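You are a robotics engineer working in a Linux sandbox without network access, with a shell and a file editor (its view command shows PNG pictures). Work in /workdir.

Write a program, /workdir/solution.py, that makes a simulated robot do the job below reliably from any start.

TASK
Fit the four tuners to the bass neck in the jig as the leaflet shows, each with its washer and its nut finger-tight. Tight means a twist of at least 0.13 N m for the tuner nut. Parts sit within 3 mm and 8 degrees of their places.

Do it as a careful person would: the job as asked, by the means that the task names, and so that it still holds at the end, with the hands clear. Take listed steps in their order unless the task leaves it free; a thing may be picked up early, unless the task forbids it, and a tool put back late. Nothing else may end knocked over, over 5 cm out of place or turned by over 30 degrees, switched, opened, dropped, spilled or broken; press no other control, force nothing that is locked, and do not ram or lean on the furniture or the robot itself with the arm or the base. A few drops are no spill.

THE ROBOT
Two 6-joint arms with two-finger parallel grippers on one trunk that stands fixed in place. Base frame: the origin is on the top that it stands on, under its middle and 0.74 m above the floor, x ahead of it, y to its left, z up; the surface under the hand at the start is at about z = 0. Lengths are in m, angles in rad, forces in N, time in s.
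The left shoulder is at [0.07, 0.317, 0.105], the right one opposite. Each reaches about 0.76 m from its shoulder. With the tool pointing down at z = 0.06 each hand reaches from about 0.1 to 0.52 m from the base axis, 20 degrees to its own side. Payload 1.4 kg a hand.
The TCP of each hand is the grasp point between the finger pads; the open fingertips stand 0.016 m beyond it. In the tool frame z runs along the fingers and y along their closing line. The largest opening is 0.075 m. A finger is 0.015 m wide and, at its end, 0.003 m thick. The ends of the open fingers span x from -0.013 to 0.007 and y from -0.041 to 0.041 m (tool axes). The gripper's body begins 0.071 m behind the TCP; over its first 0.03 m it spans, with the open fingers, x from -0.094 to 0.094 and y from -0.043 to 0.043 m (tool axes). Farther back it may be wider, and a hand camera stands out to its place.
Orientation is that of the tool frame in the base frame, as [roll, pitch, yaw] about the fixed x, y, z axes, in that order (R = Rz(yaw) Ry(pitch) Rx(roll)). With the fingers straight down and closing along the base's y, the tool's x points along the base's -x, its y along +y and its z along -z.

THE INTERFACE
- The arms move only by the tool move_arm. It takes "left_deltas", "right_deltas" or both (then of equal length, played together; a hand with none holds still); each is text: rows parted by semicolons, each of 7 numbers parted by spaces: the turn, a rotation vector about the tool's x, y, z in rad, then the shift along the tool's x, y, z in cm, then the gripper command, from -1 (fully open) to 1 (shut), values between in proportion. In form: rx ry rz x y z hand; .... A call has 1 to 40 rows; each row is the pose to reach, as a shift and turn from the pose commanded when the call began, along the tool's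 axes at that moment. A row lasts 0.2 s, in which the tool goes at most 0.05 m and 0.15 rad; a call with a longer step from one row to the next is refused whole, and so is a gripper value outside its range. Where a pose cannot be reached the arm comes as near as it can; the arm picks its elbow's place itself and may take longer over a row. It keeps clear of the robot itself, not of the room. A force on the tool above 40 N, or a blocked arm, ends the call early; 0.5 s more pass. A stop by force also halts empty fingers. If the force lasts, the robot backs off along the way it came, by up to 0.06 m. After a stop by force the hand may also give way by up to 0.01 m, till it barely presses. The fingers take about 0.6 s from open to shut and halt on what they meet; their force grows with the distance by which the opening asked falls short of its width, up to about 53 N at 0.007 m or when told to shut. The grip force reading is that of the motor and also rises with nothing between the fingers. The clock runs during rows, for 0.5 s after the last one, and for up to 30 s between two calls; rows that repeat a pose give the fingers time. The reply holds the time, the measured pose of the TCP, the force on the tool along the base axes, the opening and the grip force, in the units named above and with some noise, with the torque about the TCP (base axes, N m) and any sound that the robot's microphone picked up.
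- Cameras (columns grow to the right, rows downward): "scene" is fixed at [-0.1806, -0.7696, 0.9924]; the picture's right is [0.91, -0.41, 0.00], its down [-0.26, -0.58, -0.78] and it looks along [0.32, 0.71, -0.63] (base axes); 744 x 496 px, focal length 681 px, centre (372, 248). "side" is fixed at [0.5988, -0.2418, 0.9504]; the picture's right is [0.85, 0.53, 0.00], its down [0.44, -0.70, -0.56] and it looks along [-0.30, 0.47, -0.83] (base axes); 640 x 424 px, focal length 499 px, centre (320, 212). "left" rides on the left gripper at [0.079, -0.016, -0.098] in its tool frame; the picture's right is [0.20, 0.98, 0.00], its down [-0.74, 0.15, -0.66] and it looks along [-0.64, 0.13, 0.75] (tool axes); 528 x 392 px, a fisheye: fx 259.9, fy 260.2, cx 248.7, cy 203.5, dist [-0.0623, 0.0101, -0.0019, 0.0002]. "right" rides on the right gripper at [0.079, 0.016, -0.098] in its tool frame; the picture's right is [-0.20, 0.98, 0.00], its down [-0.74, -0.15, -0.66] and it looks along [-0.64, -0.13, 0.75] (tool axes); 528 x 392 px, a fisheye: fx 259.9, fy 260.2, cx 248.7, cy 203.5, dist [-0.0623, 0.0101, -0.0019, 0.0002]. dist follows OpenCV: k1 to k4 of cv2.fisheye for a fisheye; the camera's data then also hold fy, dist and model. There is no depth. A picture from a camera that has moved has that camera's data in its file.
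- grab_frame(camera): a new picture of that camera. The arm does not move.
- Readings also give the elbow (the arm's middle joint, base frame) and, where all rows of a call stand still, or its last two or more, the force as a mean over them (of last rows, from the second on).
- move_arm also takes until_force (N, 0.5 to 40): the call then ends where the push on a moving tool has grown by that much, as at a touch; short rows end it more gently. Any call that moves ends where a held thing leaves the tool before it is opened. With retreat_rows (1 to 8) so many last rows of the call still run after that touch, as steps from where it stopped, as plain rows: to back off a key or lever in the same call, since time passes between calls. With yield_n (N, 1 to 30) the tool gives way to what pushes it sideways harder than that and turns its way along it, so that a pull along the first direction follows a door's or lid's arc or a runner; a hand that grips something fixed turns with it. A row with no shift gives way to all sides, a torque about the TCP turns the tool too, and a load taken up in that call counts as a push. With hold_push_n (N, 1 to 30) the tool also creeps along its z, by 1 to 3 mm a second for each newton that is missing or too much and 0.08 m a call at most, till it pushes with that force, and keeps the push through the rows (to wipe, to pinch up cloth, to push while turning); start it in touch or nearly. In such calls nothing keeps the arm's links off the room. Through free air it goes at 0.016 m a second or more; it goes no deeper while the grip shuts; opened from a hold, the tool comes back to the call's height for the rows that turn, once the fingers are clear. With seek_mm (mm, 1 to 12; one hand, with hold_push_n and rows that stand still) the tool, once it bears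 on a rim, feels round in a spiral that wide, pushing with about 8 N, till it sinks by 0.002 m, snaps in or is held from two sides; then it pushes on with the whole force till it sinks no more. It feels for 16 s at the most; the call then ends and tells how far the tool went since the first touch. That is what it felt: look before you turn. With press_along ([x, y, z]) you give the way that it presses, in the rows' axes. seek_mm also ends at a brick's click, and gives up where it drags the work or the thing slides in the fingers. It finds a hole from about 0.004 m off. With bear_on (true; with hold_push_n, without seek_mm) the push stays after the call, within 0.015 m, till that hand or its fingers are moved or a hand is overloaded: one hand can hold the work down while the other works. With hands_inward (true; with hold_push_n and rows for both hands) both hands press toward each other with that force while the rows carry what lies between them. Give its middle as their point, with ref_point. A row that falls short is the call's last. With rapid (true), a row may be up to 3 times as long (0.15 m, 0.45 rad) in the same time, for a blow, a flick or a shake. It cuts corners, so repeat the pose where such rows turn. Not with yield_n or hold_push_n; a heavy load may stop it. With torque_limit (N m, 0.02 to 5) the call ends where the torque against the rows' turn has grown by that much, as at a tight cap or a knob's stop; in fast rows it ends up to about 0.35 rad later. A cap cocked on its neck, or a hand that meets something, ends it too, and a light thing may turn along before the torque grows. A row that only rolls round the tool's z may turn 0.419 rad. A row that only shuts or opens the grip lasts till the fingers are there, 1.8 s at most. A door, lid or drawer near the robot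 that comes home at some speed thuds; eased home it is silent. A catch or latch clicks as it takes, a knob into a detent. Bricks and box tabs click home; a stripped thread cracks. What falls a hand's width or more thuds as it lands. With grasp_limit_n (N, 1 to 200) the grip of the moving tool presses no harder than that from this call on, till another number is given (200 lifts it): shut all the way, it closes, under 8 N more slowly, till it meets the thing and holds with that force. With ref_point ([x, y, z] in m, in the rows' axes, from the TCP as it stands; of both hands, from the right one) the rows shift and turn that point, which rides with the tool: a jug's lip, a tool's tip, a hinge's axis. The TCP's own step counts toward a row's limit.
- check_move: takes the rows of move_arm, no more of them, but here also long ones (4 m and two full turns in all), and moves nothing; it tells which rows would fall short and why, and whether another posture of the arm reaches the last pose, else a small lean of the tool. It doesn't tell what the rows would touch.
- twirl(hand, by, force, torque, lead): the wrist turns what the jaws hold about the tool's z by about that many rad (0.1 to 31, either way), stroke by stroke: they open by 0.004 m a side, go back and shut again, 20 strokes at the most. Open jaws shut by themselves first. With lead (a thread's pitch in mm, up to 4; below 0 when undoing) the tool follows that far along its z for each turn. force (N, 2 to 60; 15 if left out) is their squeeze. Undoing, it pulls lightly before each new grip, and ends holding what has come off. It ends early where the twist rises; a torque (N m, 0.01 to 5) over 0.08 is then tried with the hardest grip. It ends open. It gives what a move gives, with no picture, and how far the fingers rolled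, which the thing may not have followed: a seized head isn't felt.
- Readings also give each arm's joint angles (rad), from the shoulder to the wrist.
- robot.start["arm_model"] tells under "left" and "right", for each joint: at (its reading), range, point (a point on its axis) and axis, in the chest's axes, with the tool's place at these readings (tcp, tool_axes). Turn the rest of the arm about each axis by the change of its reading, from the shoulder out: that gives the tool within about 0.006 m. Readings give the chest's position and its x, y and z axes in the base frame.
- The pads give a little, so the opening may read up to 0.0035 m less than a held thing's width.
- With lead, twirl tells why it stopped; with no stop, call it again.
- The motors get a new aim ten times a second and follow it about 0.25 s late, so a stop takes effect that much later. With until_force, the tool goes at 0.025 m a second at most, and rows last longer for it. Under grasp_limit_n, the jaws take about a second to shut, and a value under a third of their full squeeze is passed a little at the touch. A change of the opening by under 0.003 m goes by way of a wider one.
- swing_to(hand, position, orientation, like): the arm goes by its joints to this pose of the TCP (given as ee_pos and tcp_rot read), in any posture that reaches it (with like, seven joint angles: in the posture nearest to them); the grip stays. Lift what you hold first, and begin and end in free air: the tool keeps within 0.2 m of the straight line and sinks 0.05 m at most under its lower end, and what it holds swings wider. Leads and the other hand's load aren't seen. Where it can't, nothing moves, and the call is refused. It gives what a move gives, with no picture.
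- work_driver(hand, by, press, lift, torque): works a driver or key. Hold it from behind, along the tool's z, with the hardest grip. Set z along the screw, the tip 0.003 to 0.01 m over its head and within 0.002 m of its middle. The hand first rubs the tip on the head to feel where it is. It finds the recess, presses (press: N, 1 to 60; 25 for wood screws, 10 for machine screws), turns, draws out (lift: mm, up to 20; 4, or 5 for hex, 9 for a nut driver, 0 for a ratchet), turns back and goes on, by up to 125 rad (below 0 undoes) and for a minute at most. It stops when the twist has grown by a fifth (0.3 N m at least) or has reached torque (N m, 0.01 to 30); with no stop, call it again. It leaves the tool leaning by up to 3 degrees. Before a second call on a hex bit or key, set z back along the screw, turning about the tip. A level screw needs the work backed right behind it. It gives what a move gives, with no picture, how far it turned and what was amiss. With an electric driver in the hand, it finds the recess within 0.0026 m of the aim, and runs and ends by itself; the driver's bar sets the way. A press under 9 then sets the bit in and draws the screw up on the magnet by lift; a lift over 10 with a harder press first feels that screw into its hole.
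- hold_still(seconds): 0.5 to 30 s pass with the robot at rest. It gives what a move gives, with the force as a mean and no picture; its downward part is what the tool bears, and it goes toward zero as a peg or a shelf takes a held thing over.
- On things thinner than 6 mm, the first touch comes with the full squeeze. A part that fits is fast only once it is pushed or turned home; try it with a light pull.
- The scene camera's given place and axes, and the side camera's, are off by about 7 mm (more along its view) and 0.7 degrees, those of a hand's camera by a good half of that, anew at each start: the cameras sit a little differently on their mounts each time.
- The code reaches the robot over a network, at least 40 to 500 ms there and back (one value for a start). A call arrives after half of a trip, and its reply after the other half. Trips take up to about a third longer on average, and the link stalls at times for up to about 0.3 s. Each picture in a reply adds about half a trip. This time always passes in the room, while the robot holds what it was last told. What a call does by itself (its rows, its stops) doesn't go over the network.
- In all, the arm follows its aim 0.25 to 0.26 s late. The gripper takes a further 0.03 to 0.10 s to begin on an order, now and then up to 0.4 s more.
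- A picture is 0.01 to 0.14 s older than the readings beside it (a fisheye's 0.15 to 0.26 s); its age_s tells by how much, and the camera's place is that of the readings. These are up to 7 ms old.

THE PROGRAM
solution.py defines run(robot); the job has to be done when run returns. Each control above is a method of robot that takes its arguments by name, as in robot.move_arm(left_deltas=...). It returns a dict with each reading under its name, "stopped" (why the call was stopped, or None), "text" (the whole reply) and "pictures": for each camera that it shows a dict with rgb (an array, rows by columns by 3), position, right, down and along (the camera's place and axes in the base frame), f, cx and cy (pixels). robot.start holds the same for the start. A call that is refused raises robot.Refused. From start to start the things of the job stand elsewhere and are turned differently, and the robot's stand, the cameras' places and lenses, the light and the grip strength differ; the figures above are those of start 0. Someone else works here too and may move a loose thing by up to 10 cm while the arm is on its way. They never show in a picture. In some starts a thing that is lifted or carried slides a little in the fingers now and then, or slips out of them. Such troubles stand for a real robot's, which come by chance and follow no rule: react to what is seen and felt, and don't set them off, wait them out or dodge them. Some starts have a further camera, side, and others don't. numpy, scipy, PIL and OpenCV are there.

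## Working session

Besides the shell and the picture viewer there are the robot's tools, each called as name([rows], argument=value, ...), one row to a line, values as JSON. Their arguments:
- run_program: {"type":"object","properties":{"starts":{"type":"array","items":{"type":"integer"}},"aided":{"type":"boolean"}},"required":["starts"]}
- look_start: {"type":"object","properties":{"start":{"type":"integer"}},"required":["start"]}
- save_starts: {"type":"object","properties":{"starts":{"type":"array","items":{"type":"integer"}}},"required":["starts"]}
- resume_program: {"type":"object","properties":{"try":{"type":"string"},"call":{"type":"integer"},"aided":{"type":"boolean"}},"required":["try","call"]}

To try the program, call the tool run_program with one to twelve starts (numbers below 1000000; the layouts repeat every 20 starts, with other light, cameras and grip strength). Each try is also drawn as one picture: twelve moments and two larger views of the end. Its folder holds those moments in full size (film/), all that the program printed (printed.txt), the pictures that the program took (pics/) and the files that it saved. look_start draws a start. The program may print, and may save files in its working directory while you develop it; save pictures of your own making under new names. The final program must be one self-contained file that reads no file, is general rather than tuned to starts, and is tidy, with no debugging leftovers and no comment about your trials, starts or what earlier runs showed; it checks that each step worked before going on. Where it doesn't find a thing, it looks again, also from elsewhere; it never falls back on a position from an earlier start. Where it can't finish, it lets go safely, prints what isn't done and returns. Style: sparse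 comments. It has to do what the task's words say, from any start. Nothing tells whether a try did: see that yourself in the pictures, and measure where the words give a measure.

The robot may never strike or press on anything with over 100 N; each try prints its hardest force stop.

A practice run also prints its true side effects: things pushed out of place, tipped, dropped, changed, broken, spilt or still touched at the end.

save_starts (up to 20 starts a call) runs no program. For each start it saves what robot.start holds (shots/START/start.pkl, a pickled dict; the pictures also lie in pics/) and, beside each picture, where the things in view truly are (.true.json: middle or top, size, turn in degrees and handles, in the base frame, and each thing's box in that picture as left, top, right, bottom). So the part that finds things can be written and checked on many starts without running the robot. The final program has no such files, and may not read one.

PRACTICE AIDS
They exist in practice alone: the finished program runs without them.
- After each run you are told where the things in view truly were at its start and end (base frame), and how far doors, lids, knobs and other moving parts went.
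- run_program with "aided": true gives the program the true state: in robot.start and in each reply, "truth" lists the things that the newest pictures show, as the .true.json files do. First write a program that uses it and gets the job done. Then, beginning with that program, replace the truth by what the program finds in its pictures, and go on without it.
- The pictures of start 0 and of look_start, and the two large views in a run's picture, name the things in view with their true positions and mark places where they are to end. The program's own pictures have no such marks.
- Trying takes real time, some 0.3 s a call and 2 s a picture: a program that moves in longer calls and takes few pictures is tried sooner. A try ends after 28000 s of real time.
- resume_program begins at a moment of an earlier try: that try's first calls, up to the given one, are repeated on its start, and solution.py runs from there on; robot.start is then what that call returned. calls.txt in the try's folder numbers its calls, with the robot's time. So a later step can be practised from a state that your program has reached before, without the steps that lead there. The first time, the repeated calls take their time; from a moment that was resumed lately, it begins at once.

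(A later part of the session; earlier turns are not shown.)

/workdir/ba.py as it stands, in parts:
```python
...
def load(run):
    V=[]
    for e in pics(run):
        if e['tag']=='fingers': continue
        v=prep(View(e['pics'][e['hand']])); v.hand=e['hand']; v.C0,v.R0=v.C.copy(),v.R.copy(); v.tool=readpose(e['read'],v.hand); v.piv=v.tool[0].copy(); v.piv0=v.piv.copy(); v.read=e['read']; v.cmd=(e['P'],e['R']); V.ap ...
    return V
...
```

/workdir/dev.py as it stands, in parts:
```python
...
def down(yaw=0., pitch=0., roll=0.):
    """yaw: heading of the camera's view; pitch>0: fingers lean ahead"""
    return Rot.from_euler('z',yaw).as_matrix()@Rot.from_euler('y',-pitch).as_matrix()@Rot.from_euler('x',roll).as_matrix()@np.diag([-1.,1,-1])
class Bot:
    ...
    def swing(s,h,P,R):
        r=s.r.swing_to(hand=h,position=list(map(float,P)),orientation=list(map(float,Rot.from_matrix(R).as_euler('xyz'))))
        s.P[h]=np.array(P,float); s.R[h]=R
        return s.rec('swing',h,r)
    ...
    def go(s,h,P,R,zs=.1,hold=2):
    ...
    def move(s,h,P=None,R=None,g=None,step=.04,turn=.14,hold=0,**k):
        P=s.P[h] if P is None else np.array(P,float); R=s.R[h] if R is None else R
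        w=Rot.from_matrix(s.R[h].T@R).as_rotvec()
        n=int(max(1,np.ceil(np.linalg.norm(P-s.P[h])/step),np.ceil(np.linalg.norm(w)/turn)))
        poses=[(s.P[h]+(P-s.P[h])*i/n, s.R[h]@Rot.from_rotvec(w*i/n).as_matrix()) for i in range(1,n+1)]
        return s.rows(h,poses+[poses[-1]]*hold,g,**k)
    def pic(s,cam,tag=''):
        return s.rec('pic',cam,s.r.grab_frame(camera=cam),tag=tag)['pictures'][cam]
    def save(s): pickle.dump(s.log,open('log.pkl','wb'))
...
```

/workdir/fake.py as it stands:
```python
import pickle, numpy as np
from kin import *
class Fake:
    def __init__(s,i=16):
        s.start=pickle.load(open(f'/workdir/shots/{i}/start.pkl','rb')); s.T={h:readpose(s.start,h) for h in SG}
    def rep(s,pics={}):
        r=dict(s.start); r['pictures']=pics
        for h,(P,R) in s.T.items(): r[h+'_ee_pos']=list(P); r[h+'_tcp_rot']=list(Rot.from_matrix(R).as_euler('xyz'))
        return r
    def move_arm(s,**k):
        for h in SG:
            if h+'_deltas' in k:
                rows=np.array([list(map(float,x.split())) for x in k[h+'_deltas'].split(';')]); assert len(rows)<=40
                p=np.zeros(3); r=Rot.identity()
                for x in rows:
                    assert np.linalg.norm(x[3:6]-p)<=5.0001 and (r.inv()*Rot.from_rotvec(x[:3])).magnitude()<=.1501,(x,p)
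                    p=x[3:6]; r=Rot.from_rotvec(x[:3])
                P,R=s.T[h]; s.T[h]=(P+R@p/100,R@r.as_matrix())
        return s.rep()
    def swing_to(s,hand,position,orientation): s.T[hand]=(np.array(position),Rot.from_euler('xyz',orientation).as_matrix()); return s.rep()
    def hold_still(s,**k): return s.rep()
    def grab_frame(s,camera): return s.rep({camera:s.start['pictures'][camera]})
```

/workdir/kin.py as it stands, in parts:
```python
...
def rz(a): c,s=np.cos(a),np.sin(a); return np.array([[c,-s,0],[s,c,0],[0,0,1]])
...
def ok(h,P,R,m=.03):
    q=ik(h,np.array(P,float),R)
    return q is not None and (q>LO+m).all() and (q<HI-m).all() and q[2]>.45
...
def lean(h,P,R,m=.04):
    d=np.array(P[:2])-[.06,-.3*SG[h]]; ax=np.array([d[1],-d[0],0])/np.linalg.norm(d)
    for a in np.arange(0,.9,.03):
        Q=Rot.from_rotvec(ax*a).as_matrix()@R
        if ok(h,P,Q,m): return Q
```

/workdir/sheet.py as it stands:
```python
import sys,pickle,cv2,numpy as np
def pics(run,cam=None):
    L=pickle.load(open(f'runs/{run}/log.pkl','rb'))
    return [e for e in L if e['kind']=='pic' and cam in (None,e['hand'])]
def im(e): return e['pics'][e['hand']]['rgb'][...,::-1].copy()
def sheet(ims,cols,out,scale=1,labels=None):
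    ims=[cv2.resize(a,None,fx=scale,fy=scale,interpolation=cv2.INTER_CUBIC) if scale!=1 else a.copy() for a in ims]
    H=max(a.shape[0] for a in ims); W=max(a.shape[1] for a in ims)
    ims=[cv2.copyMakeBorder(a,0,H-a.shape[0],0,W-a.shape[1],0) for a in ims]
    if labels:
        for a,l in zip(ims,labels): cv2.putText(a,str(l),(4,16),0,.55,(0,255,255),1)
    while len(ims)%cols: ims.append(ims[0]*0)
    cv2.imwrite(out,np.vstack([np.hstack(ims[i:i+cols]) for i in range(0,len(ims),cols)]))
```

View /workdir/start0/pics/000_scene.png

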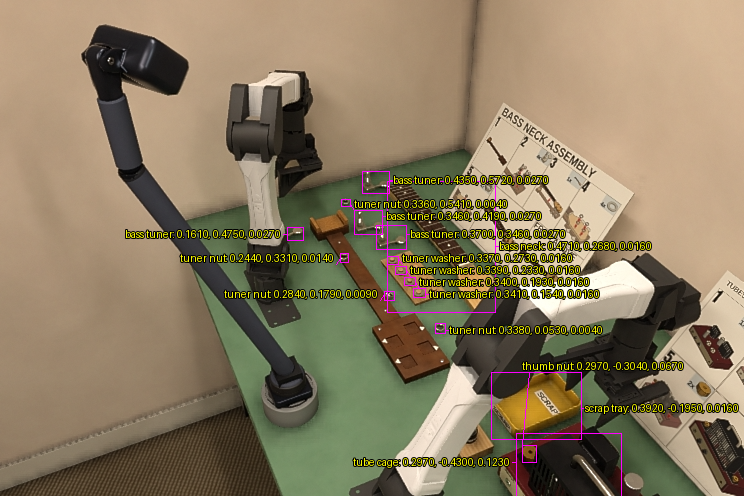

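```bash
cd /workdir; cat solution.py; cat ba2.py; cat err2.py; python -c "
from sheet import *
P=pics('005_start16','right'); print(len(P))
sheet([im(e) for e in P[:12]],3,'v/a.png',labels=range(12))
"
```

```text
import sys; sys.path.insert(0,'/workdir')
from dev import *
D=np.radians
VR=[([.27,-.16,.06],0,0),([.26,-.17,.045],20,0),([.29,-.17,.06],60,0),([.26,-.13,.05],90,0),([.26,-.11,.07],125,0),([.26,-.17,.12],100,0),([.27,-.15,.15],30,0),([.27,-.17,.11],-20,0),([.27,-.19,.07],-60,0),([.26,-.2,.045],-50,0),([.24,-.16,.08],0,-20),([.3,-.16,.1],10,20),
    ([.27,-.07,.07],30,0),([.34,-.03,.06],0,0),([.35,-.03,.05],60,0),([.35,.0,.10],100,0),([.27,.0,.08],110,0),([.27,-.02,.14],50,0),([.36,-.05,.14],0,0),([.46,-.08,.07],90,0),([.47,-.17,.07],80,0),([.47,-.22,.05],10,0),([.47,-.22,.06],-60,0),([.44,-.2,.12],0,0),([.38,-.14,.15],30,0),([.28,-.17,.12],0,0)]
VL=[([.37,.27,.085],0,0),([.35,.25,.14],-50,0),([.35,.27,.085],60,0),([.27,.27,.08],0,0),([.27,.22,.13],-90,0),([.27,.24,.07],-100,0),([.46,.22,.08],0,0),([.45,.2,.12],-70,0),([.46,.15,.07],-100,0),([.45,.08,.08],-90,0),([.36,.08,.08],-40,0),([.35,.03,.085],-100,0),([.33,.03,.085],0,0),
    ([.27,.05,.08],-60,0),([.27,.1,.15],-40,0),([.26,-.03,.12],-100,0),([.25,-.09,.07],-90,0),([.25,-.09,.07],0,0),([.26,-.12,.08],-90,20),([.22,.15,.09],0,0),([.38,.28,.12],0,0)]
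DB=np.array([.005,.010,.010,.009,.003,.008])
def views(b,h,V):
    for g in (-.4,.3,.97,-1):
        b.move(h,g=g,hold=3); b.pic(h,'fingers')
    for P,y,p in V:
        R=down(D(y),D(p))
        R=lean(h,P,R)
        b.go(h,P,R); b.pic(h,'view')
def run(robot):
    b=Bot(robot); t0=time.time(); rng=np.random.default_rng(0)
    try:
        h='right'; b.swing(h,[.28,-.17,.12],down()); views(b,h,VR)
        b.go(h,[.27,-.17,.08],down())
        for k in range(8):
            P=np.array([.27,-.17,.08])+rng.uniform(-.004,.004,3); qd=ik(h,P,down()); dirn=np.sign(b.qc(h)-b.q(h))
            for it in range(4):
                e=qd-b.q(h); mv=np.abs(e)>.001
                step=np.where(mv,e+np.where(np.sign(e)!=dirn,np.sign(e)*DB*1.4,0),0); dirn=np.where(mv,np.sign(e),dirn)
                b.rows(h,[fk(h,b.qc(h)+step)]*2); b.log[-1]['qd']=qd
                print(k,it,np.round(1000*(b.pos(h)-P),1),np.round(1000*(b.q(h)-qd),1),np.round(1000*(b.qc(h)-b.q(h)),1))
            robot_r=b.rec('hold',h,robot.hold_still(seconds=1)); print('   hold',np.round(1000*(b.pos(h)-P),1))
        for P in ([.35,-.22,.03],[.17,-.17,.03]):
            b.go(h,P,down(D(30))); 
            for k in range(12):
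                b.move(h,b.P[h]-[0,0,.003],hold=1); print('touch',b.P[h][2].round(4),b.pos(h),b.last[h+'_force'])
                if k in (3,11): b.pic(h,'touch')
        b.go(h,[.35,-.3,.12],down())
        h='left'; b.swing(h,[.38,.28,.12],down()); views(b,h,VL)
    finally:
        b.save(); print('wall',time.time()-t0)
from ba import *
import scipy.sparse as sp, scipy.sparse.linalg as spl
np.set_printoptions(legacy='1.25')
def joint(S,D,reaches,fixed=('fe','wv'),models=MODELS):
    keys=[k for k in D if k not in fixed]; nd=len(keys); Dini=dict(D)
    for reach in reaches:
        Ms=[m(D) for m in models]
        dM=[np.stack([(m({**D,k:D[k]+1e-5})-M)[:,:3]*1e5 for k in keys],2) for m,M in zip(models,Ms)]
        N=nd+sum(3*len(O)+6*len(V) for V,O in S.values()); A=np.zeros((N,N)); b=np.zeros(N); at=nd; allr=[]
        for k,key in enumerate(keys): A[k,k]+=1/.01**2; b[k]-=(D[key]-Dini[key])/.01**2
        for st,(V,O) in S.items():
            o0=at; at+=3*len(O); A[range(o0,at),range(o0,at)]+=1e3
            for v in V:
                ci=np.arange(at,at+6); at+=6; v.inl=0; v.info=np.zeros((6,6))
                for m,(M,o) in enumerate(zip(Ms,O)):
                    R,t=rz(o[2]),np.r_[o[:2],0]; i,n,hit,w=measure(v,M,R,t,reach)
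                    if len(i)==0: continue
                    X=M[i,:3]@R.T+t; r,g=lin(v,X,n,hit); s=reach*.15; ww=w/(1+(r/s)**2)/s**2*.3; v.inl+=((w>0)&(abs(r)<.5)).sum(); allr.append(r[w>0])
                    J=np.c_[np.einsum('ni,nik->nk',g@R,dM[m][i]),g[:,:2],np.cross(X-t,g)[:,2],-g,-np.cross(X-v.piv,g)]
                    idx=np.r_[:nd,o0+3*m:o0+3*m+3,ci]; H=J.T@(J*ww[:,None]); A[np.ix_(idx,idx)]+=H; b[idx]-=J.T@(ww*r); v.info+=H[-6:,-6:]
                Pm=1/np.repeat((.008,.06),3)**2; x=np.r_[v.piv-v.piv0,Rot.from_matrix(v.R@v.R0.T).as_rotvec()]
                A[ci,ci]+=Pm; b[ci]-=Pm*x
        d=spl.spsolve(sp.csc_matrix(A),b); at=nd
        for k,key in enumerate(keys): D[key]+=d[k]
        for st,(V,O) in S.items():
            O+=d[at:at+3*len(O)].reshape(-1,3); at+=3*len(O)
            for v in V: step(v,d[at:at+6]); at+=6
        allr=np.abs(np.concatenate(allr)); print(reach,np.median(allr).round(3),(allr<.5).mean().round(3),end=' | ')
    print({k:round(1000*x,2) for k,x in D.items()})
def restore(f):
    B=pickle.load(open(f,'rb')); S={}
    for st,(P,O) in B.items():
        V=load(f'005_start{st}')
        for v,p in zip(V,P): v.C,v.R,v.piv=p[:3]; v.info=p[3] if len(p)>3 else None
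        S[st]=(V,O)
    return S
def store(S,f): pickle.dump({st:([(v.C,v.R,v.piv,v.info) for v in V],O) for st,(V,O) in S.items()},open(f,'wb'))
if __name__=='__main__':
    S=restore('ba0.pkl'); D=dict(D0)
    joint(S,D,(10,10,10,8,8,8,6,6,6,5,5,4,4))
    Ms=[m(D) for m in MODELS]
    for st,(V,O) in S.items():
        for v in V:
            old=(v.C,v.R,v.piv); s0=fitcam(v,Ms,O,(3,3),None)[0]; old=(v.C,v.R,v.piv)
            u=[w for w in V if w.hand==v.hand]; dr=np.median([Rot.from_matrix(w.R0.T@w.R).as_rotvec() for w in u],0)
            v.C,v.R,v.piv=v.C0.copy(),v.R0.copy(),v.piv0.copy(); step(v,np.r_[0,0,0,v.R0@dr])
            if fitcam(v,Ms,O,(20,16,12,8,6,4,3,3),None)[0]<s0: v.C,v.R,v.piv=old
    joint(S,D,(4,4,3,3,3,2.5,2.5,2.5,2.5,2.5))
    for st,(V,O) in S.items(): print(st,O.ravel(),objs(st)[1:].ravel(),[v.inl for v in V])
    store(S,'ba1.pkl'); pickle.dump(D,open('dims.pkl','wb'))
from kin import *; import pickle
Q=pickle.load(open('Q.pkl','rb'))
def sk(p): return np.array([[0,-p[2],p[1]],[p[2],0,-p[0]],[-p[1],p[0],0]])
def feats(h,e):
    q=e['q']; P,R,p,a=fk(h,q,True); J=jac(h,q); Z=np.zeros((3,3)); A=rz(SG[h]*q[0]); I=np.eye(3)
    r=lambda X: (A.T@(X-p[0]))[0]
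    F={}
    F['mount']=np.block([[R,Z],[Z,R]])*[4e-3,4e-3,4e-3,.05,.05,.05]
    F['gauge']=np.block([[I,-sk(P-p[0])],[Z,I]])[:,[0,1,5]]*[.01,.01,.02]
    F['tiltb']=np.block([[I,-sk(P-p[0])],[Z,I]])[:,2:5]*.01
    F['off']=J*.05
    F['arm']=np.block([[A,Z],[Z,A]])*[.01,.01,.01,.05,.05,.05]
    F['armrot']=np.block([[Z],[A]])*.05
    F['baserot']=np.block([[Z],[I]])*.05
    Wm=Rot.from_matrix(R).as_matrix()@rz(SG[h]*q[5]).T
    F['wristrot']=np.block([[Z],[Wm]])*.05
    F['wristpos']=np.block([[Wm],[Z]])*.01
    F['lash']=J*np.tanh((e['qc']-q)/.004)*.005
    F['grav']=J[:,1:4]*[(r(p[2])+2*r(p[4]))/3-.02,r(p[4])-r(p[2]),r(P)-r(p[3])]*.05
    F['lin']=J*(q-[.5,.3,1.5,1.2,1.57,0])*.01
    F['sin']=np.c_[J*np.sin(q),J*np.cos(q)]*.01
    return F
def fit(names,show=False):
    tot=[]
    for (st,h),E in Q.items():
        if (st,h)==(16,'left'): continue
        rows=[]
        for e in E[:26]:
            F=feats(h,e); X=np.hstack([F[n] for n in names]); y=np.r_[e['dp'],e['dr']]
            C=np.linalg.inv(e['info']+np.eye(6))*4+np.diag(np.repeat([.0003,.001],3)**2)
            rows.append((X,y,np.linalg.cholesky(np.linalg.inv(C)).T,np.sqrt(np.diag(C))[:3].max()))
        w=np.ones(len(rows))
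        for it in range(8):
            A=np.vstack([L@X*k for (X,y,L,_),k in zip(rows,w)]); b=np.concatenate([L@y*k for (X,y,L,_),k in zip(rows,w)])
            x=np.linalg.solve(A.T@A+np.eye(A.shape[1]),A.T@b); c=np.array([np.linalg.norm(L@(y-X@x)) for X,y,L,_ in rows]); w=1/np.sqrt(1+(c/5)**2)
        res=np.array([y-X@x for X,y,L,s in rows if s<.001]); tot.append(res)
        if show:
            F=feats(h,E[0]); at=0; print(st,h,np.median(c).round(1))
            for n in names: k=F[n].shape[1]; print('    ',n,x[at:at+k].round(2)); at+=k
    t=np.vstack(tot); print(names,(1.48*np.median(abs(t),0)*np.r_[[1000]*3,[57.3]*3]).round(2))
if __name__=='__main__':
    b=['mount','gauge']
    for n in (['off'],['armrot'],['arm'],['wristrot'],['wristrot','wristpos'],['off','armrot'],['off','wristrot'],['off','baserot'],['off','lash'],['off','lash','grav'],['off','lash','grav','wristpos'],['off','lash','grav','wristrot'],['off','lash','grav','armrot'],['off','lash','grav','wristrot','lin'],['off','lash','grav','wristrot','sin','tiltb']): fit(b+n)
34
```

View /workdir/v/a.png

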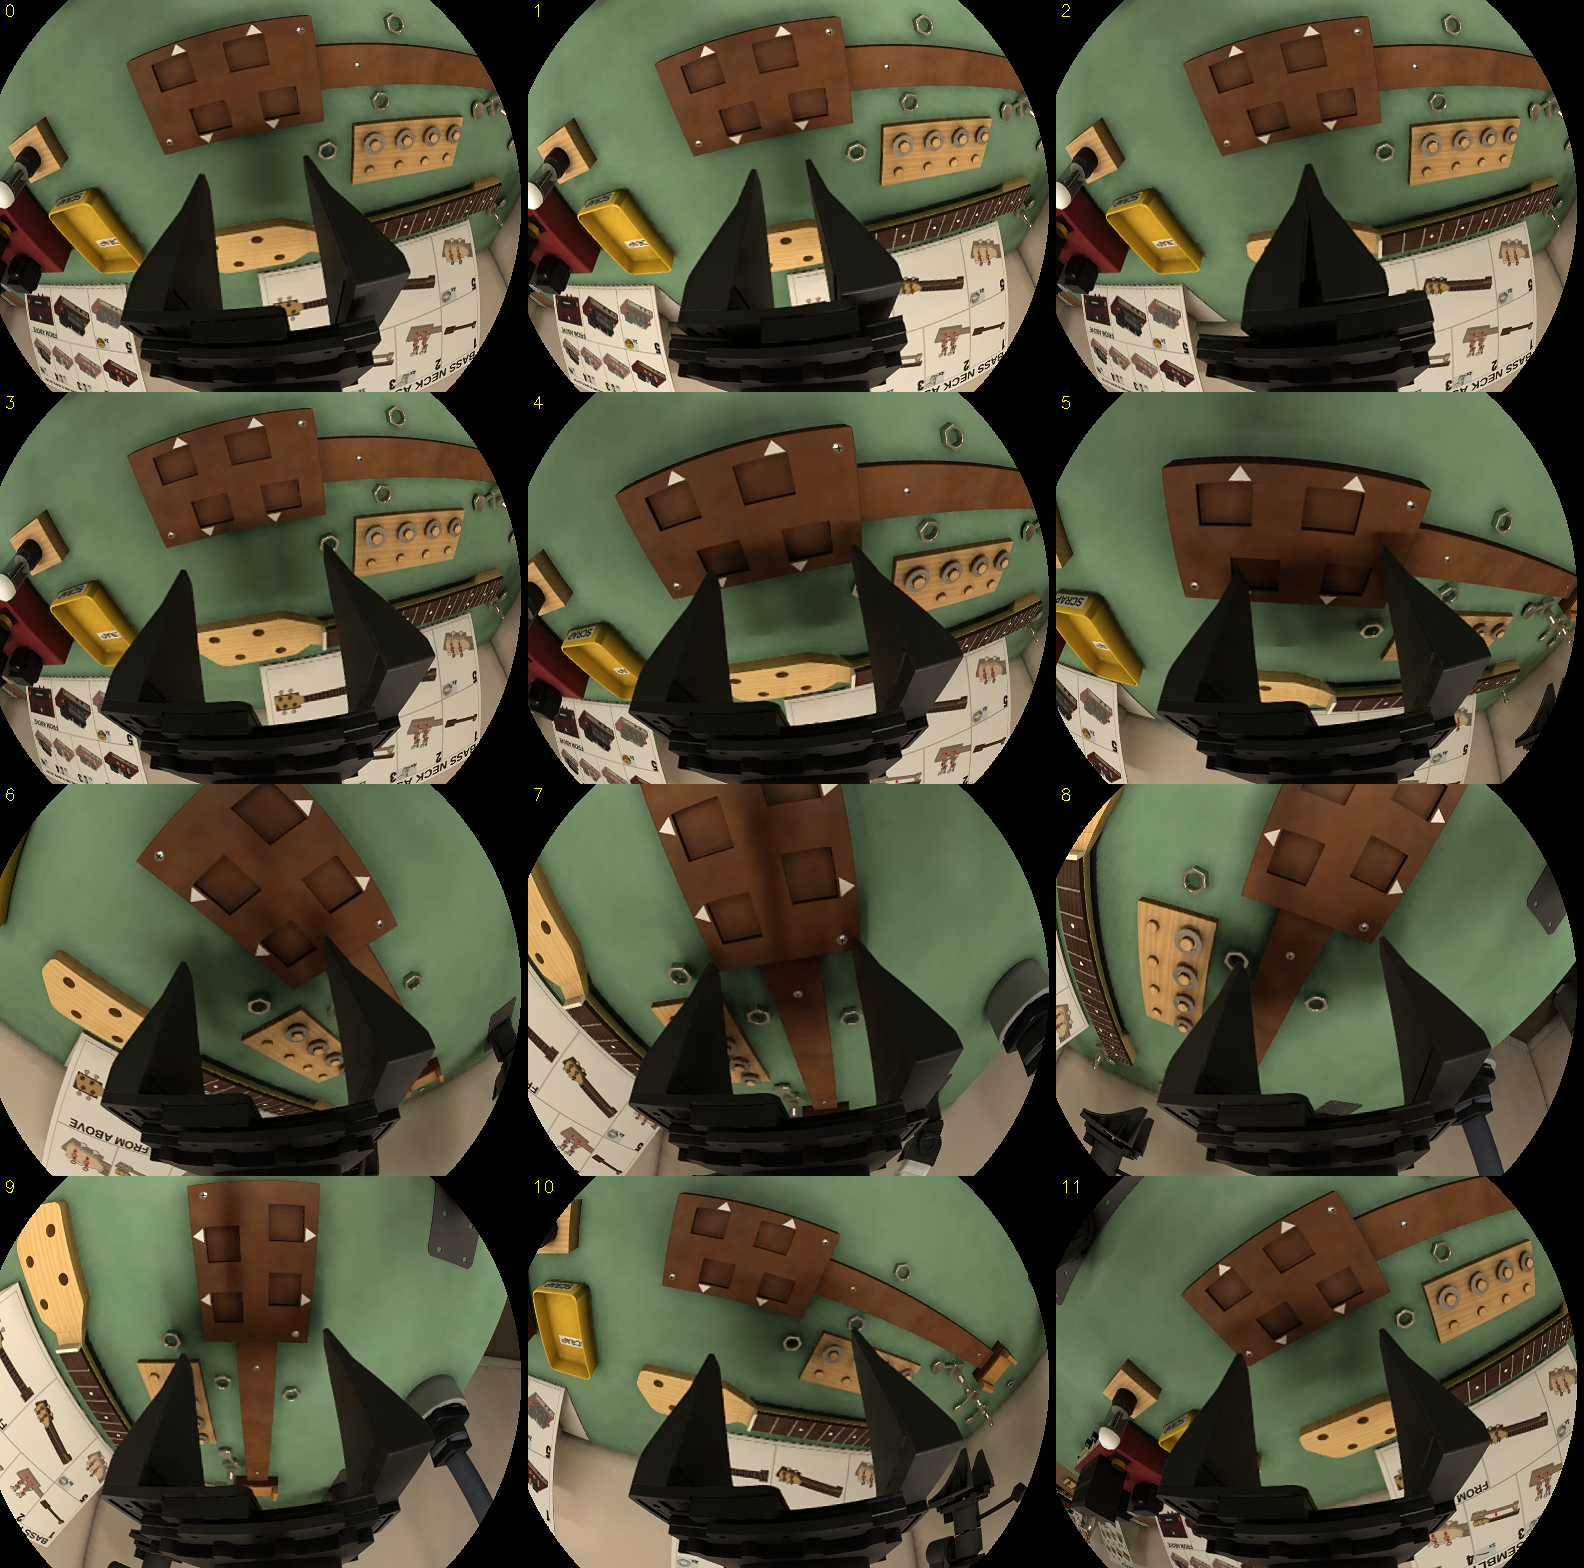

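```bash
cd /workdir; cat ba.py; python -c "
from sheet import *
P=pics('005_start7','left'); print(len(P))
sheet([im(e) for e in P[4:10]],3,'v/a.png',labels=range(12))
"; cat shots/7/pics/*scene.true.json | head -c 3000
```

```text
import sys,json,pickle
from models import *; from sheet import *
def objs(st):
    T=json.load(open(f'shots/{st}/pics/000_scene.true.json'))['things']
    n=[t for t in T if t['name']=='bass neck'][0]; a=np.radians(n['yaw']+90); p=np.array(n['centre'])-rz(a)@[0,.194,0]
    W=[t for t in T if t['name']=='tuner washer']; c=np.mean([w['centre'] for w in W],0); b=np.radians(W[0]['yaw']-90); c=c+rz(b)@[.019,0,0]
    return np.array([[0,0,0],[p[0],p[1],a],[c[0],c[1],b]])
def fitcam(v,Ms,O,reaches,tool,sig=(.006,.06)):
    C0,R0=v.C0,v.R0
    for reach in reaches:
        ms=[]
        for M,o in zip(Ms,O):
            R,t=rz(o[2]),np.r_[o[:2],0]; i,n,hit,w=measure(v,M,R,t,reach); ms.append((M[i,:3]@R.T+t,n,hit,w))
        X,n,hit,w=[np.concatenate(x) for x in zip(*ms)]
        if len(X)<10: return 0,0
        for _ in range(3):
            r,g=lin(v,X,n,hit); J=-np.c_[g,np.cross(X-v.piv,g)]; ww=w/(1+(r/(reach*.25))**2)/(reach*.25)**2*.3
            Pm=np.diag(1/np.repeat(sig,3)**2); x=np.r_[v.piv-v.piv0,Rot.from_matrix(v.R@R0.T).as_rotvec()]
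            d=np.linalg.solve(J.T@(J*ww[:,None])+Pm,-J.T@(ww*r)-Pm@x); step(v,d)
    return ((w>0)&(np.abs(r)<.7)).sum(),len(r)
def step(v,d):
    Q=Rot.from_rotvec(d[3:]).as_matrix(); v.C=v.piv+Q@(v.C-v.piv)+d[:3]; v.piv=v.piv+d[:3]; v.R=Q@v.R
def draw(v,Ms,O):
    a=cv2.resize(v.rgb[...,::-1],None,fx=2,fy=2,interpolation=cv2.INTER_CUBIC); a[cv2.resize(v.block,None,fx=2,fy=2)>0,0]=120
    for M,o in zip(Ms,O):
        R,t=rz(o[2]),np.r_[o[:2],0]; i,n,hit,w=measure(v,M,R,t,2); u=v.proj(M[i,:3]@R.T+t)
        for p,h,ww in zip(u,hit,w): cv2.circle(a,tuple(np.round(2*p+.5).astype(int)),1,(0,255,255) if ww>0 and np.linalg.norm(p-h)<.7 else (0,0,255),-1)
    return a[:620]
def load(run):
    V=[]
    for e in pics(run):
        if e['tag']=='fingers': continue
        v=prep(View(e['pics'][e['hand']])); v.hand=e['hand']; v.C0,v.R0=v.C.copy(),v.R.copy(); v.tool=readpose(e['read'],v.hand); v.piv=v.tool[0].copy(); v.piv0=v.piv.copy(); v.read=e['read']; v.cmd=(e['P'],e['R']); V.append(v)
    return V
if __name__=='__main__':
    S={}
    for st,j in ((16,(.256,-.185,0)),(15,(.256,-.185,0)),(7,(.256,-.185,0)),(6,(.256,-.185,0)),(17,(.256,-.185,0))):
        V=load(f'005_start{st}'); O=objs(st); Ms=[m(D0) for m in MODELS]
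        v=V[0]; best=None
        for dx in (-.02,0,.02):
          for dy in (-.02,0,.02):
            v.C,v.R,v.piv=v.C0.copy(),v.R0.copy(),v.piv0.copy(); O[0]=np.array(j)+[dx,dy,0]
            s=fitcam(v,Ms[:1],O[:1],(16,16,8,4,2,2),None,(.02,.06))
            if best is None or s[0]>best[0][0]: best=(s,O[0]-np.r_[(v.piv-v.piv0)[:2],0],v.R@v.R0.T)
        O[0]=best[1]; print(st,best[:2],np.degrees(Rot.from_matrix(best[2]).as_rotvec())); out=[]
        for v in V:
            v.C,v.R,v.piv=v.C0.copy(),v.R0.copy(),v.piv0.copy()
            s=fitcam(v,Ms,O,(20,16,12,8,6,4,3),None); out.append('%d/%d'%s)
        print(' '.join(out)); S[st]=(V,O)
        if st==15: sheet([draw(V[i],Ms,O) for i in (0,14,20,31,38,41)],2,'v/a.png',.8)
    pickle.dump({st:([(v.C,v.R,v.piv) for v in V],O) for st,(V,O) in S.items()},open('ba0.pkl','wb'))
25
{"time_s": 0.0, "things": [{"name": "bass neck", "centre": [0.466, -0.03, 0.016], "size": [0.528, 0.088, 0.031], "yaw": -89.0, "tilt": 0, "foot_top_z": [0.0, 0.031], "box": [371, 216, 643, 418]}, {"name": "bass tuner", "centre": [0.407, 0.374, 0.027], "size": [0.037, 0.066, 0.054], "yaw": 24.0, "tilt": 0, "foot_top_z": [0.0, 0.054], "box": [300, 189, 332, 219]}, {"name": "tuner washer", "centre": [0.338, 0.075, 0.016], "size": [0.025, 0.025, 0.002], "yaw": 90.0, "tilt": 0, "foot_top_z": [0.015, 0.017], "box": [375, 291, 391, 301]}, {"name": "bass tuner", "centre": [0.352, 0.239, 0.027], "size": [0.037, 0.066, 0.054], "yaw": -99.0, "tilt": 0, "foot_top_z": [0.0, 0.054], "box": [309, 227, 351, 260]}, {"name": "tuner washer", "centre": [0.338, 0.035, 0.016], "size": [0.025, 0.025, 0.002], "yaw": 90.0, "tilt": 0, "foot_top_z": [0.015, 0.017], "box": [391, 303, 407, 315]}, {"name": "bass tuner", "centre": [0.355, 0.171, 0.027], "size": [0.037, 0.066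, 0.054], "yaw": -76.0, "tilt": 0, "foot_top_z": [0.0, 0.054], "box": [335, 247, 374, 282]}, {"name": "tuner washer", "centre": [0.338, -0.005, 0.016], "size": [0.025, 0.025, 0.002], "yaw": 90.0, "tilt": 0, "foot_top_z": [0.015, 0.017], "box": [408, 317, 425, 329]}, {"name": "bass tuner", "centre": [0.311, 0.351, 0.027], "size": [0.037, 0.066, 0.054], "yaw": 159.0, "tilt": 0, "foot_top_z": [0.0, 0.054], "box": [268, 200, 286, 241]}, {"name": "tuner washer", "centre": [0.338, -0.045, 0.016], "size": [0.025, 0.025, 0.002], "yaw": 90.0, "tilt": 0, "foot_top_z": [0.015, 0.017], "box": [426, 331, 443, 344]}, {"name": "tuner nut", "centre": [0.25, 0.149, 0.014], "size": [0.019, 0.022, 0.007], "yaw": -68.0, "tilt": 0, "foot_top_z": [0.01, 0.017], "box": [301, 289, 316, 300]}, {"name": "tuner nut", "centre": [0.237, 0.192, 0.014], "size": [0.019, 0.022, 0.007], "yaw": 78.0, "tilt": 0, "foot_top_z": [0.01, 0.017], "box": [280, 278, 294, 290]}, {"name": "tuner nut", "centre": [0.371, -0.11, 0.004], "size": [0.019, 0.022, 0.007], "yaw": 42.0, "tilt": 0, "foot_top_z": [0.0, 0.007]}, {"name": "tuner nut", "centre": [0.29, -0.048, 0.004], "size": [0.019, 0.022, 0.007], "yaw": 113.0, "tilt": 0, "foot_top_z": [0.0, 0.007], "box": [402, 353, 418, 366]}, {"name": "scrap tray", "centre": [0.392, -0.395, 0.016], "size": [0.09, 0.14, 0.032], "yaw": -90.0, "tilt": 0, "foot_top_z": [0.0, 0.032], "box": [609, 425, 744, 496]}, {"name": "blown tube", "centre": [0.247, -0.405, 0.052], "size": [0.032, 0.032, 0.086], "yaw": -90.0, "tilt": 0, "foot_top_z": [0.009, 0.095]}, {"name": "tube rest", "centre": [0.247, -0.405, 0.01], "size": [0.07, 0.06, 0.02], "yaw": -90.0, "tilt": 0, "foot_top_z": [0.0, 0.02]}]}
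```

View /workdir/v/a.png

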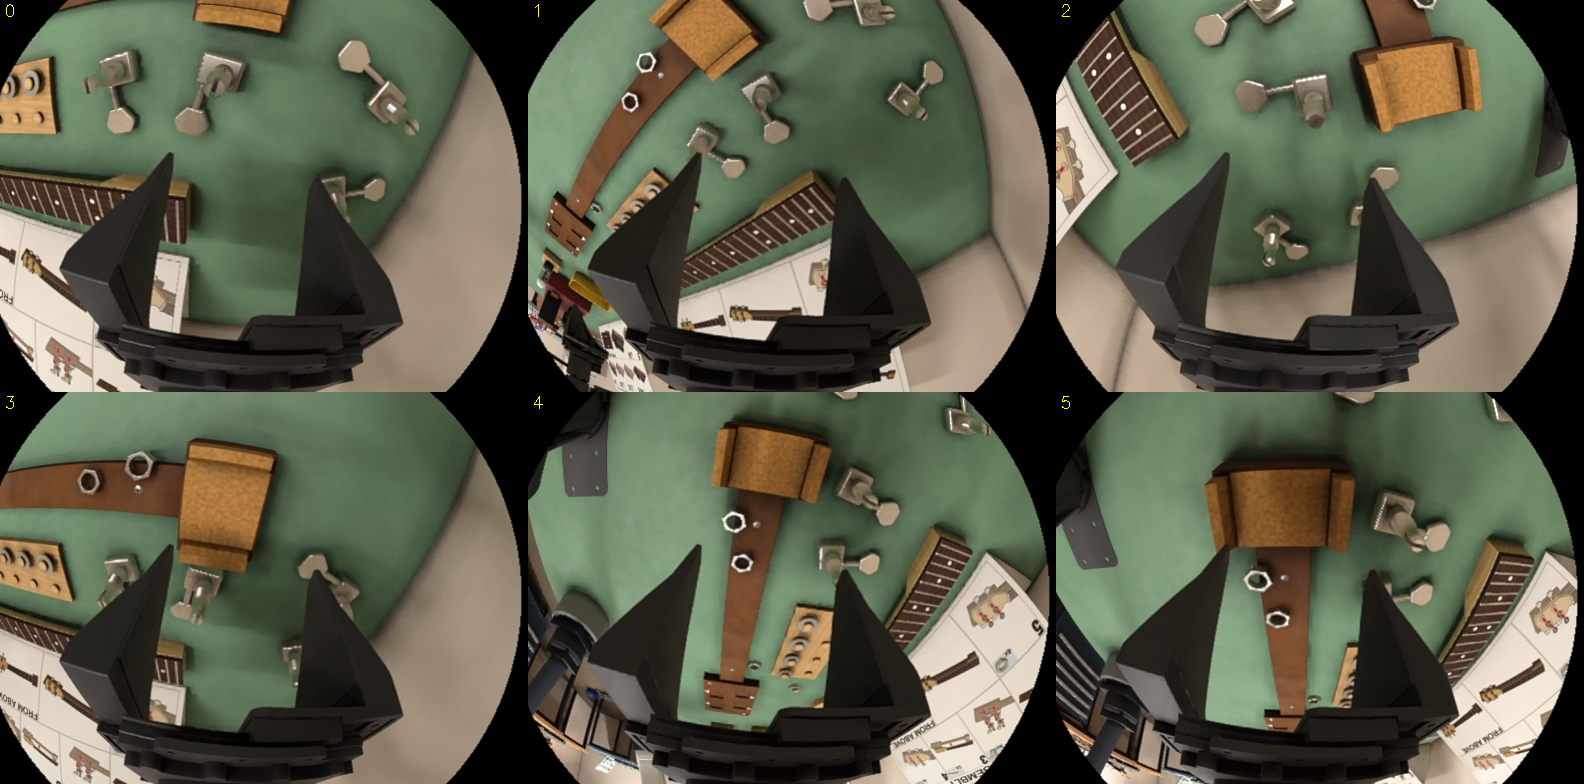

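```bash
cd /workdir; cat > solution.py <<'EOF'
import sys; sys.path.insert(0,'/workdir')
from dev import *
D=np.radians
def run(robot):
    b=Bot(robot)
    try:
        h='left'; b.swing(h,[.3,.28,.14],down())
        c=np.array([.407,.374,.03])
        for yaw,pitch,d,z in ((10,0,-.03,.09),(60,0,-.03,.09),(-40,0,-.03,.09),(110,0,-.03,.09),(10,25,-.03,.11),(10,45,-.05,.12)):
            R=down(D(yaw),D(pitch)); P=c+rz(D(yaw))@[-d,0,0]; P[2]=z; R=lean(h,P,R)
            if R is not None: b.go(h,P,R,zs=.1); b.pic(h,'tuner')
        b.go(h,[.2,.25,.16],down())
        b.swing('right',[.28,-.12,.14],down(D(0)))
        b.go('right',[.28,-.02,.17],lean('right',[.28,-.02,.17],down(0)))
        Rl=down(D(-90),D(10)); Rl=lean(h,[.28,.1,.11],Rl)
        b.go(h,[.28,.1,.11],Rl); b.pic(h,'side')
        b.move('right',g=.97,hold=3); b.pic(h,'side')
        b.go('right',[.28,-.0,.15],lean('right',[.28,0,.15],down(D(60)))); b.move('right',g=-1,hold=3); b.pic(h,'side')
    finally:
        b.save()
EOF
python - <<'EOF'
import sys; sys.path.insert(0,'/workdir')
import os; os.chdir('/workdir/tmp')
from fake import *; import solution
solution.run(Fake(7))
EOF
python - <<'EOF'
from kin import *; from dev import down
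# a pose from which the left camera looks level at the right hand's fingers
for P in ([.3,.12,.1],[.3,.15,.12],[.3,.1,.15]):
  for yaw in (-90,-60,-45):
    for pit in (30,45,60):
      print(P,yaw,pit,ok('left',P,down(np.radians(yaw),np.radians(pit))),end='; ')
  print()
EOF
```

```text
[0.3, 0.12, 0.1] -90 30 True; [0.3, 0.12, 0.1] -90 45 True; [0.3, 0.12, 0.1] -90 60 True; [0.3, 0.12, 0.1] -60 30 True; [0.3, 0.12, 0.1] -60 45 True; [0.3, 0.12, 0.1] -60 60 True; [0.3, 0.12, 0.1] -45 30 True; [0.3, 0.12, 0.1] -45 45 True; [0.3, 0.12, 0.1] -45 60 True; 
[0.3, 0.15, 0.12] -90 30 True; [0.3, 0.15, 0.12] -90 45 True; [0.3, 0.15, 0.12] -90 60 True; [0.3, 0.15, 0.12] -60 30 True; [0.3, 0.15, 0.12] -60 45 True; [0.3, 0.15, 0.12] -60 60 True; [0.3, 0.15, 0.12] -45 30 True; [0.3, 0.15, 0.12] -45 45 True; [0.3, 0.15, 0.12] -45 60 True; 
[0.3, 0.1, 0.15] -90 30 True; [0.3, 0.1, 0.15] -90 45 True; [0.3, 0.1, 0.15] -90 60 True; [0.3, 0.1, 0.15] -60 30 True; [0.3, 0.1, 0.15] -60 45 True; [0.3, 0.1, 0.15] -60 60 True; [0.3, 0.1, 0.15] -45 30 True; [0.3, 0.1, 0.15] -45 45 True; [0.3, 0.1, 0.15] -45 60 True; 
```

```bash
cd /workdir; cat > solution.py <<'EOF'
import sys; sys.path.insert(0,'/workdir')
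from dev import *
D=np.radians
def run(robot):
    b=Bot(robot)
    try:
        h='left'; b.swing(h,[.3,.28,.14],down())
        c=np.array([.311,.351,.03])
        for yaw,pitch,d,z in ((10,0,.05,.085),(60,0,.05,.085),(-50,0,.05,.085),(-20,25,.06,.095),(10,45,.04,.095),(50,45,.04,.095),(-40,45,.04,.095)):
            R=down(D(yaw),D(pitch)); P=c+rz(D(yaw))@[d,0,0]; P[2]=z; R=lean(h,P,R)
            if R is not None: b.go(h,P,R,zs=.1); b.pic(h,'tuner')
        b.go(h,[.28,.25,.14],down(D(-45),D(20)))
        b.swing('right',[.28,-.12,.14],down(D(0)))
        b.go('right',[.28,-.04,.07],down(0))
        b.go(h,[.28,.04,.1],down(D(-90),D(45))); b.pic(h,'side')
        b.move('right',g=.97,hold=3); b.pic(h,'side')
        b.go(h,[.28,.1,.1],down(D(-90),D(45)))
        b.go('right',[.28,-.04,.07],down(D(90)),zs=.07);  b.move('right',g=0,hold=3)
        b.go(h,[.28,.07,.09],down(D(-90),D(45)),zs=.09); b.pic(h,'side'); b.pic('right','side')
    finally:
        b.save()
EOF
python - <<'EOF'
import sys; sys.path.insert(0,'/workdir')
import os; os.chdir('/workdir/tmp')
from fake import *; import solution
solution.run(Fake(7))
EOF
```

```text
(no output)
```

run_program(starts=[7])

```text
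start 7: the program ran to its end; ended at 53 s after 28 calls; force stops 0; side effects: none; picture: runs/006_start7/film.png
truly, at the start (base frame, m): bass neck middle [0.466, -0.03, 0.016], turned -89.0 degrees; bass tuner middle [0.407, 0.374, 0.027], turned 24.0 degrees; tuner washer middle [0.338, 0.075, 0.016], turned 90.0 degrees; bass tuner middle [0.352, 0.239, 0.027], turned -99.0 degrees; tuner washer middle [0.338, 0.035, 0.016], turned 90.0 degrees; bass tuner middle [0.355, 0.171, 0.027], turned -76.0 degrees; tuner washer middle [0.338, -0.005, 0.016], turned 90.0 degrees; bass tuner middle [0.311, 0.351, 0.027], turned 159.0 degrees; tuner washer middle [0.338, -0.045, 0.016], turned 90.0 degrees; tuner nut middle [0.25, 0.149, 0.014], turned -68.0 degrees; tuner nut middle [0.237, 0.192, 0.014], turned 78.0 degrees; tuner nut middle [0.371, -0.11, 0.004], turned 42.0 degrees; tuner nut middle [0.29, -0.048, 0.004], turned 113.0 degrees; scrap tray middle [0.392, -0.395, 0.016], turned -90.0 degrees; blown tube middle [0.247, -0.405, 0.052], turned -90.0 degrees; tube rest middle [0.247, -0.405, 0.01], turned -90.0 degrees
truly, at the end (base frame, m): bass neck middle [0.466, -0.03, 0.016], turned -89.0 degrees; bass tuner middle [0.407, 0.374, 0.027], turned 24.0 degrees; tuner washer middle [0.338, 0.075, 0.016], turned 90.0 degrees; bass tuner middle [0.352, 0.239, 0.027], turned -99.0 degrees; tuner washer middle [0.338, 0.035, 0.016], turned 90.0 degrees; bass tuner middle [0.355, 0.171, 0.027], turned -76.0 degrees; tuner washer middle [0.338, -0.005, 0.016], turned 90.0 degrees; bass tuner middle [0.311, 0.351, 0.027], turned 159.0 degrees; tuner washer middle [0.338, -0.045, 0.016], turned 90.0 degrees; tuner nut middle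 [0.25, 0.149, 0.014], turned -68.0 degrees; tuner nut middle [0.237, 0.192, 0.014], turned 78.0 degrees; tuner nut middle [0.371, -0.11, 0.004], turned 42.0 degrees; tuner nut middle [0.29, -0.048, 0.004], turned 113.0 degrees; peg board middle [0.357, 0.015, 0.01], turned -90.0 degrees; bass neck leaflet middle [0.633, 0.023, 0.133], turned -91.0 degrees; blown tube middle [0.247, -0.405, 0.052], turned -90.0 degrees
RESET None
RESET None
```

```bash
cd /workdir; python -c "
from sheet import *
P=pics('006_start7'); print(len(P))
sheet([im(e) for e in P],3,'v/a.png',labels=range(12))
import pickle
for e in pickle.load(open('runs/006_start7/log.pkl','rb')):
    if 'reach' in e['read'].get('text','') : print(e['read']['text'][:400])
"
```

```text
11
time_s: 49.0
left_ee_pos: [0.2838, 0.0985, 0.1001]
left_tcp_rot: [3.136, 0.777, 1.572]
left_force: [2.9, -2.0, 1.2]
left_torque: [0.02, 0.0, 0.08]
left_width: 0.075
left_grip_force: 0.1
left_joint angles: [0.48, -0.18, 0.0, 2.183, 0.705, 0.904, -0.934]
left_elbow: [0.0353, 0.314, 0.3645]
right_ee_pos: [0.2741, -0.0494, 0.0719]
right_tcp_rot: [3.14, 0.003, -1.983]
right_force: [-1.7, -2.5, -1.5]
ri
time_s: 51.8
left_ee_pos: [0.2838, 0.0985, 0.0999]
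left_tcp_rot: [3.138, 0.777, 1.574]
left_force: [1.7, -1.3, 0.3]
left_torque: [0.03, -0.01, 0.04]
left_width: 0.075
left_grip_force: 0.0
left_joint angles: [0.48, -0.18, 0.0, 2.183, 0.705, 0.904, -0.934]
left_elbow: [0.0353, 0.314, 0.3645]
left hand out of reach, approached as far as the arm can: row 1 (row 1: the arm would meet the other arm; sho
time_s: 51.8
left_ee_pos: [0.2838, 0.0985, 0.0999]
left_tcp_rot: [3.138, 0.777, 1.574]
left_force: [1.7, -1.3, 0.3]
left_torque: [0.03, -0.01, 0.04]
left_width: 0.075
left_grip_force: 0.0
left_joint angles: [0.48, -0.18, 0.0, 2.183, 0.705, 0.904, -0.934]
left_elbow: [0.0353, 0.314, 0.3645]
left hand out of reach, approached as far as the arm can: row 1 (row 1: the arm would meet the other arm; sho
time_s: 51.8
left_ee_pos: [0.2838, 0.0985, 0.0999]
left_tcp_rot: [3.138, 0.777, 1.574]
left_force: [1.7, -1.3, 0.3]
left_torque: [0.03, -0.01, 0.04]
left_width: 0.075
left_grip_force: 0.0
left_joint angles: [0.48, -0.18, 0.0, 2.183, 0.705, 0.904, -0.934]
left_elbow: [0.0353, 0.314, 0.3645]
left hand out of reach, approached as far as the arm can: row 1 (row 1: the arm would meet the other arm; sho
```

View /workdir/v/a.png

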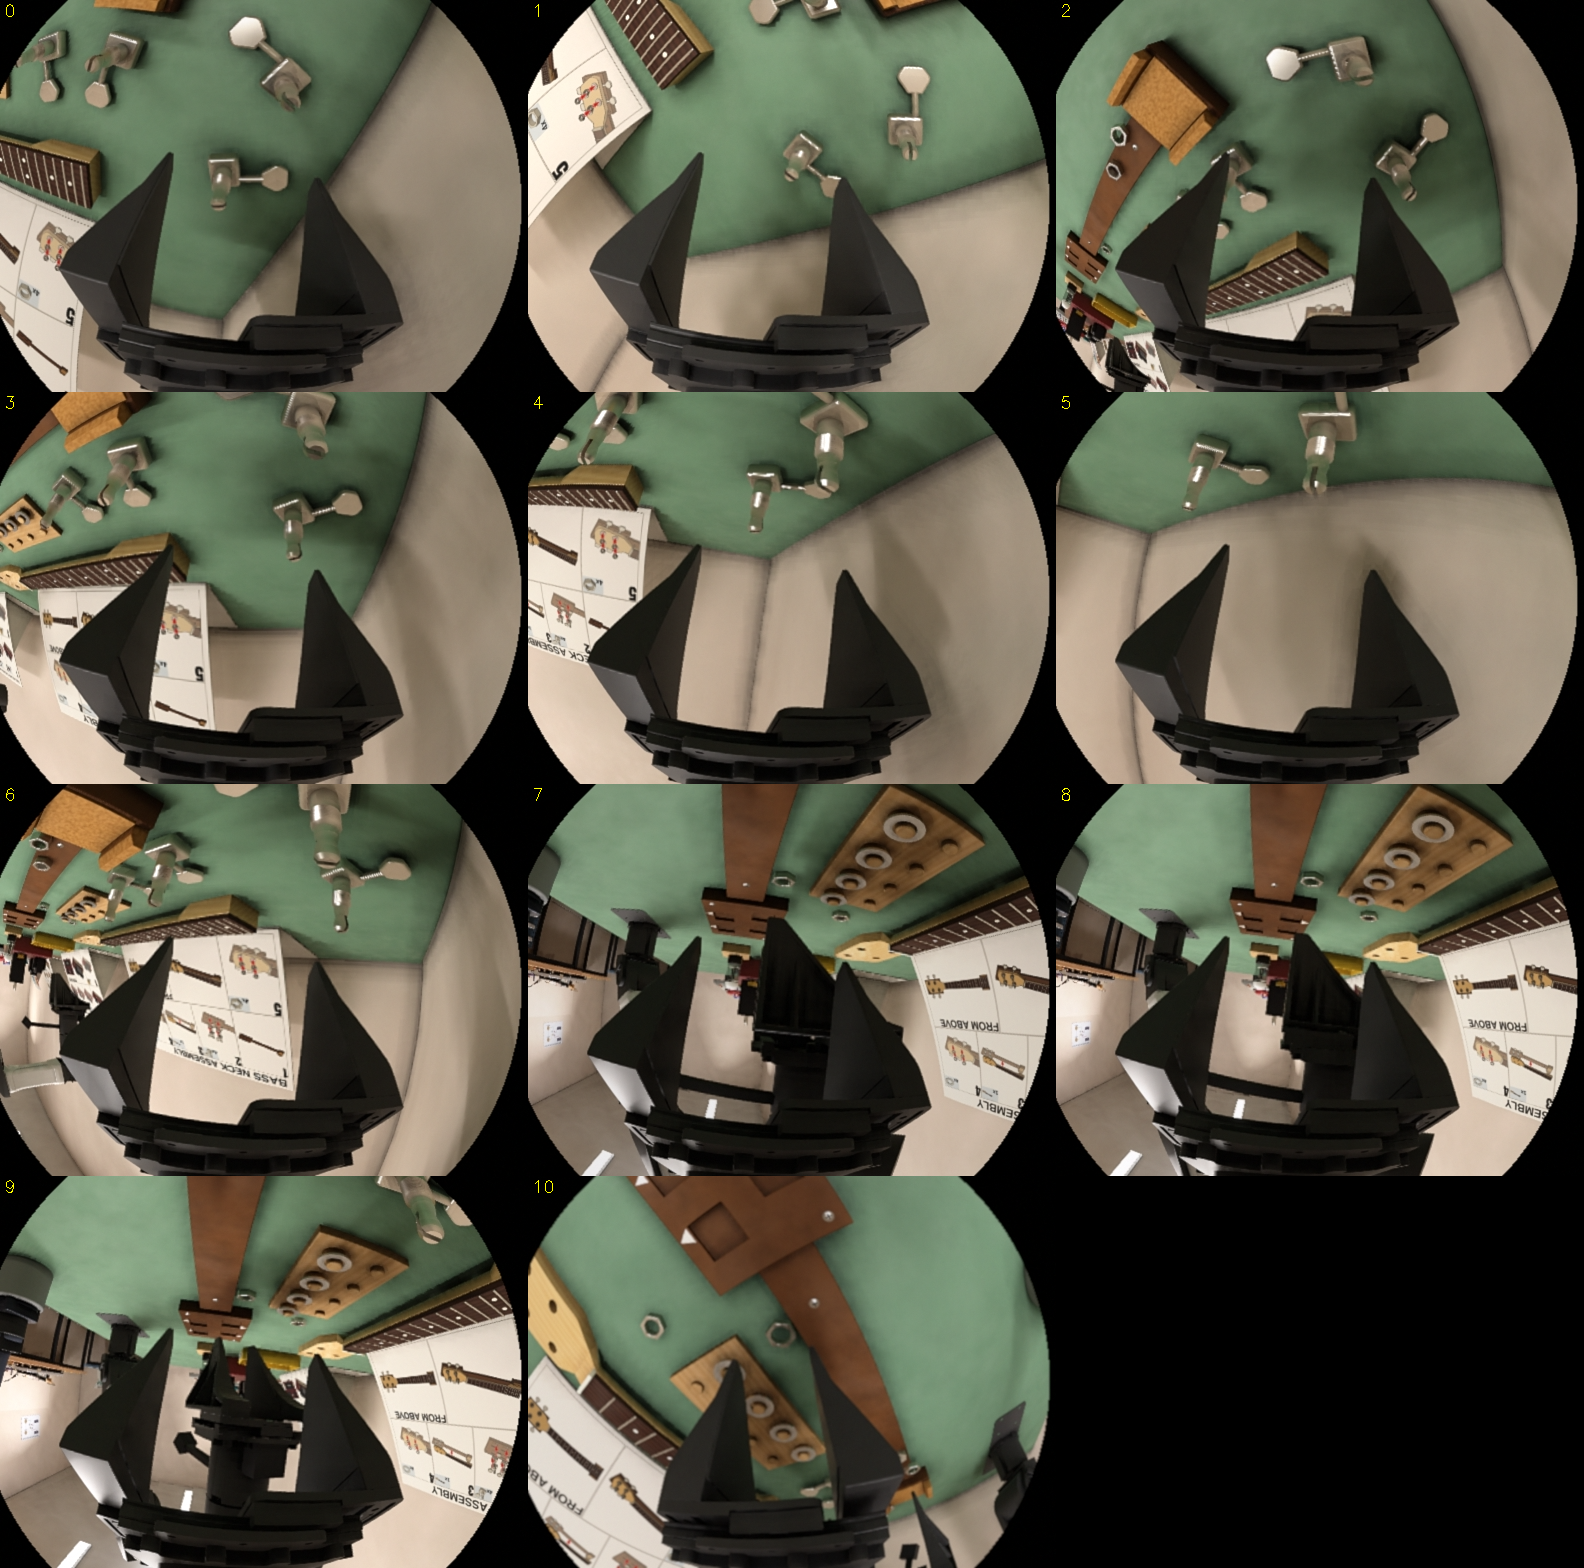

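```bash
cd /workdir; python -c "
from sheet import *
P=pics('006_start7')
def crop(i,x,y,w=130,h=130,g=1):
    a=im(P[i])[max(y,0):y+h,x:x+w][::-1,::-1]; return (255*(a/255.)**g).astype('uint8')
sheet([crop(4,215,0),crop(5,190,0),crop(6,285,0,130,150),crop(2,200,0),crop(3,250,60),crop(7,205,115,g=.5),crop(5,110,10),crop(7,330,0),crop(0,215,5)],3,'v/a.png',4)
"
```

```text
(no output)
```

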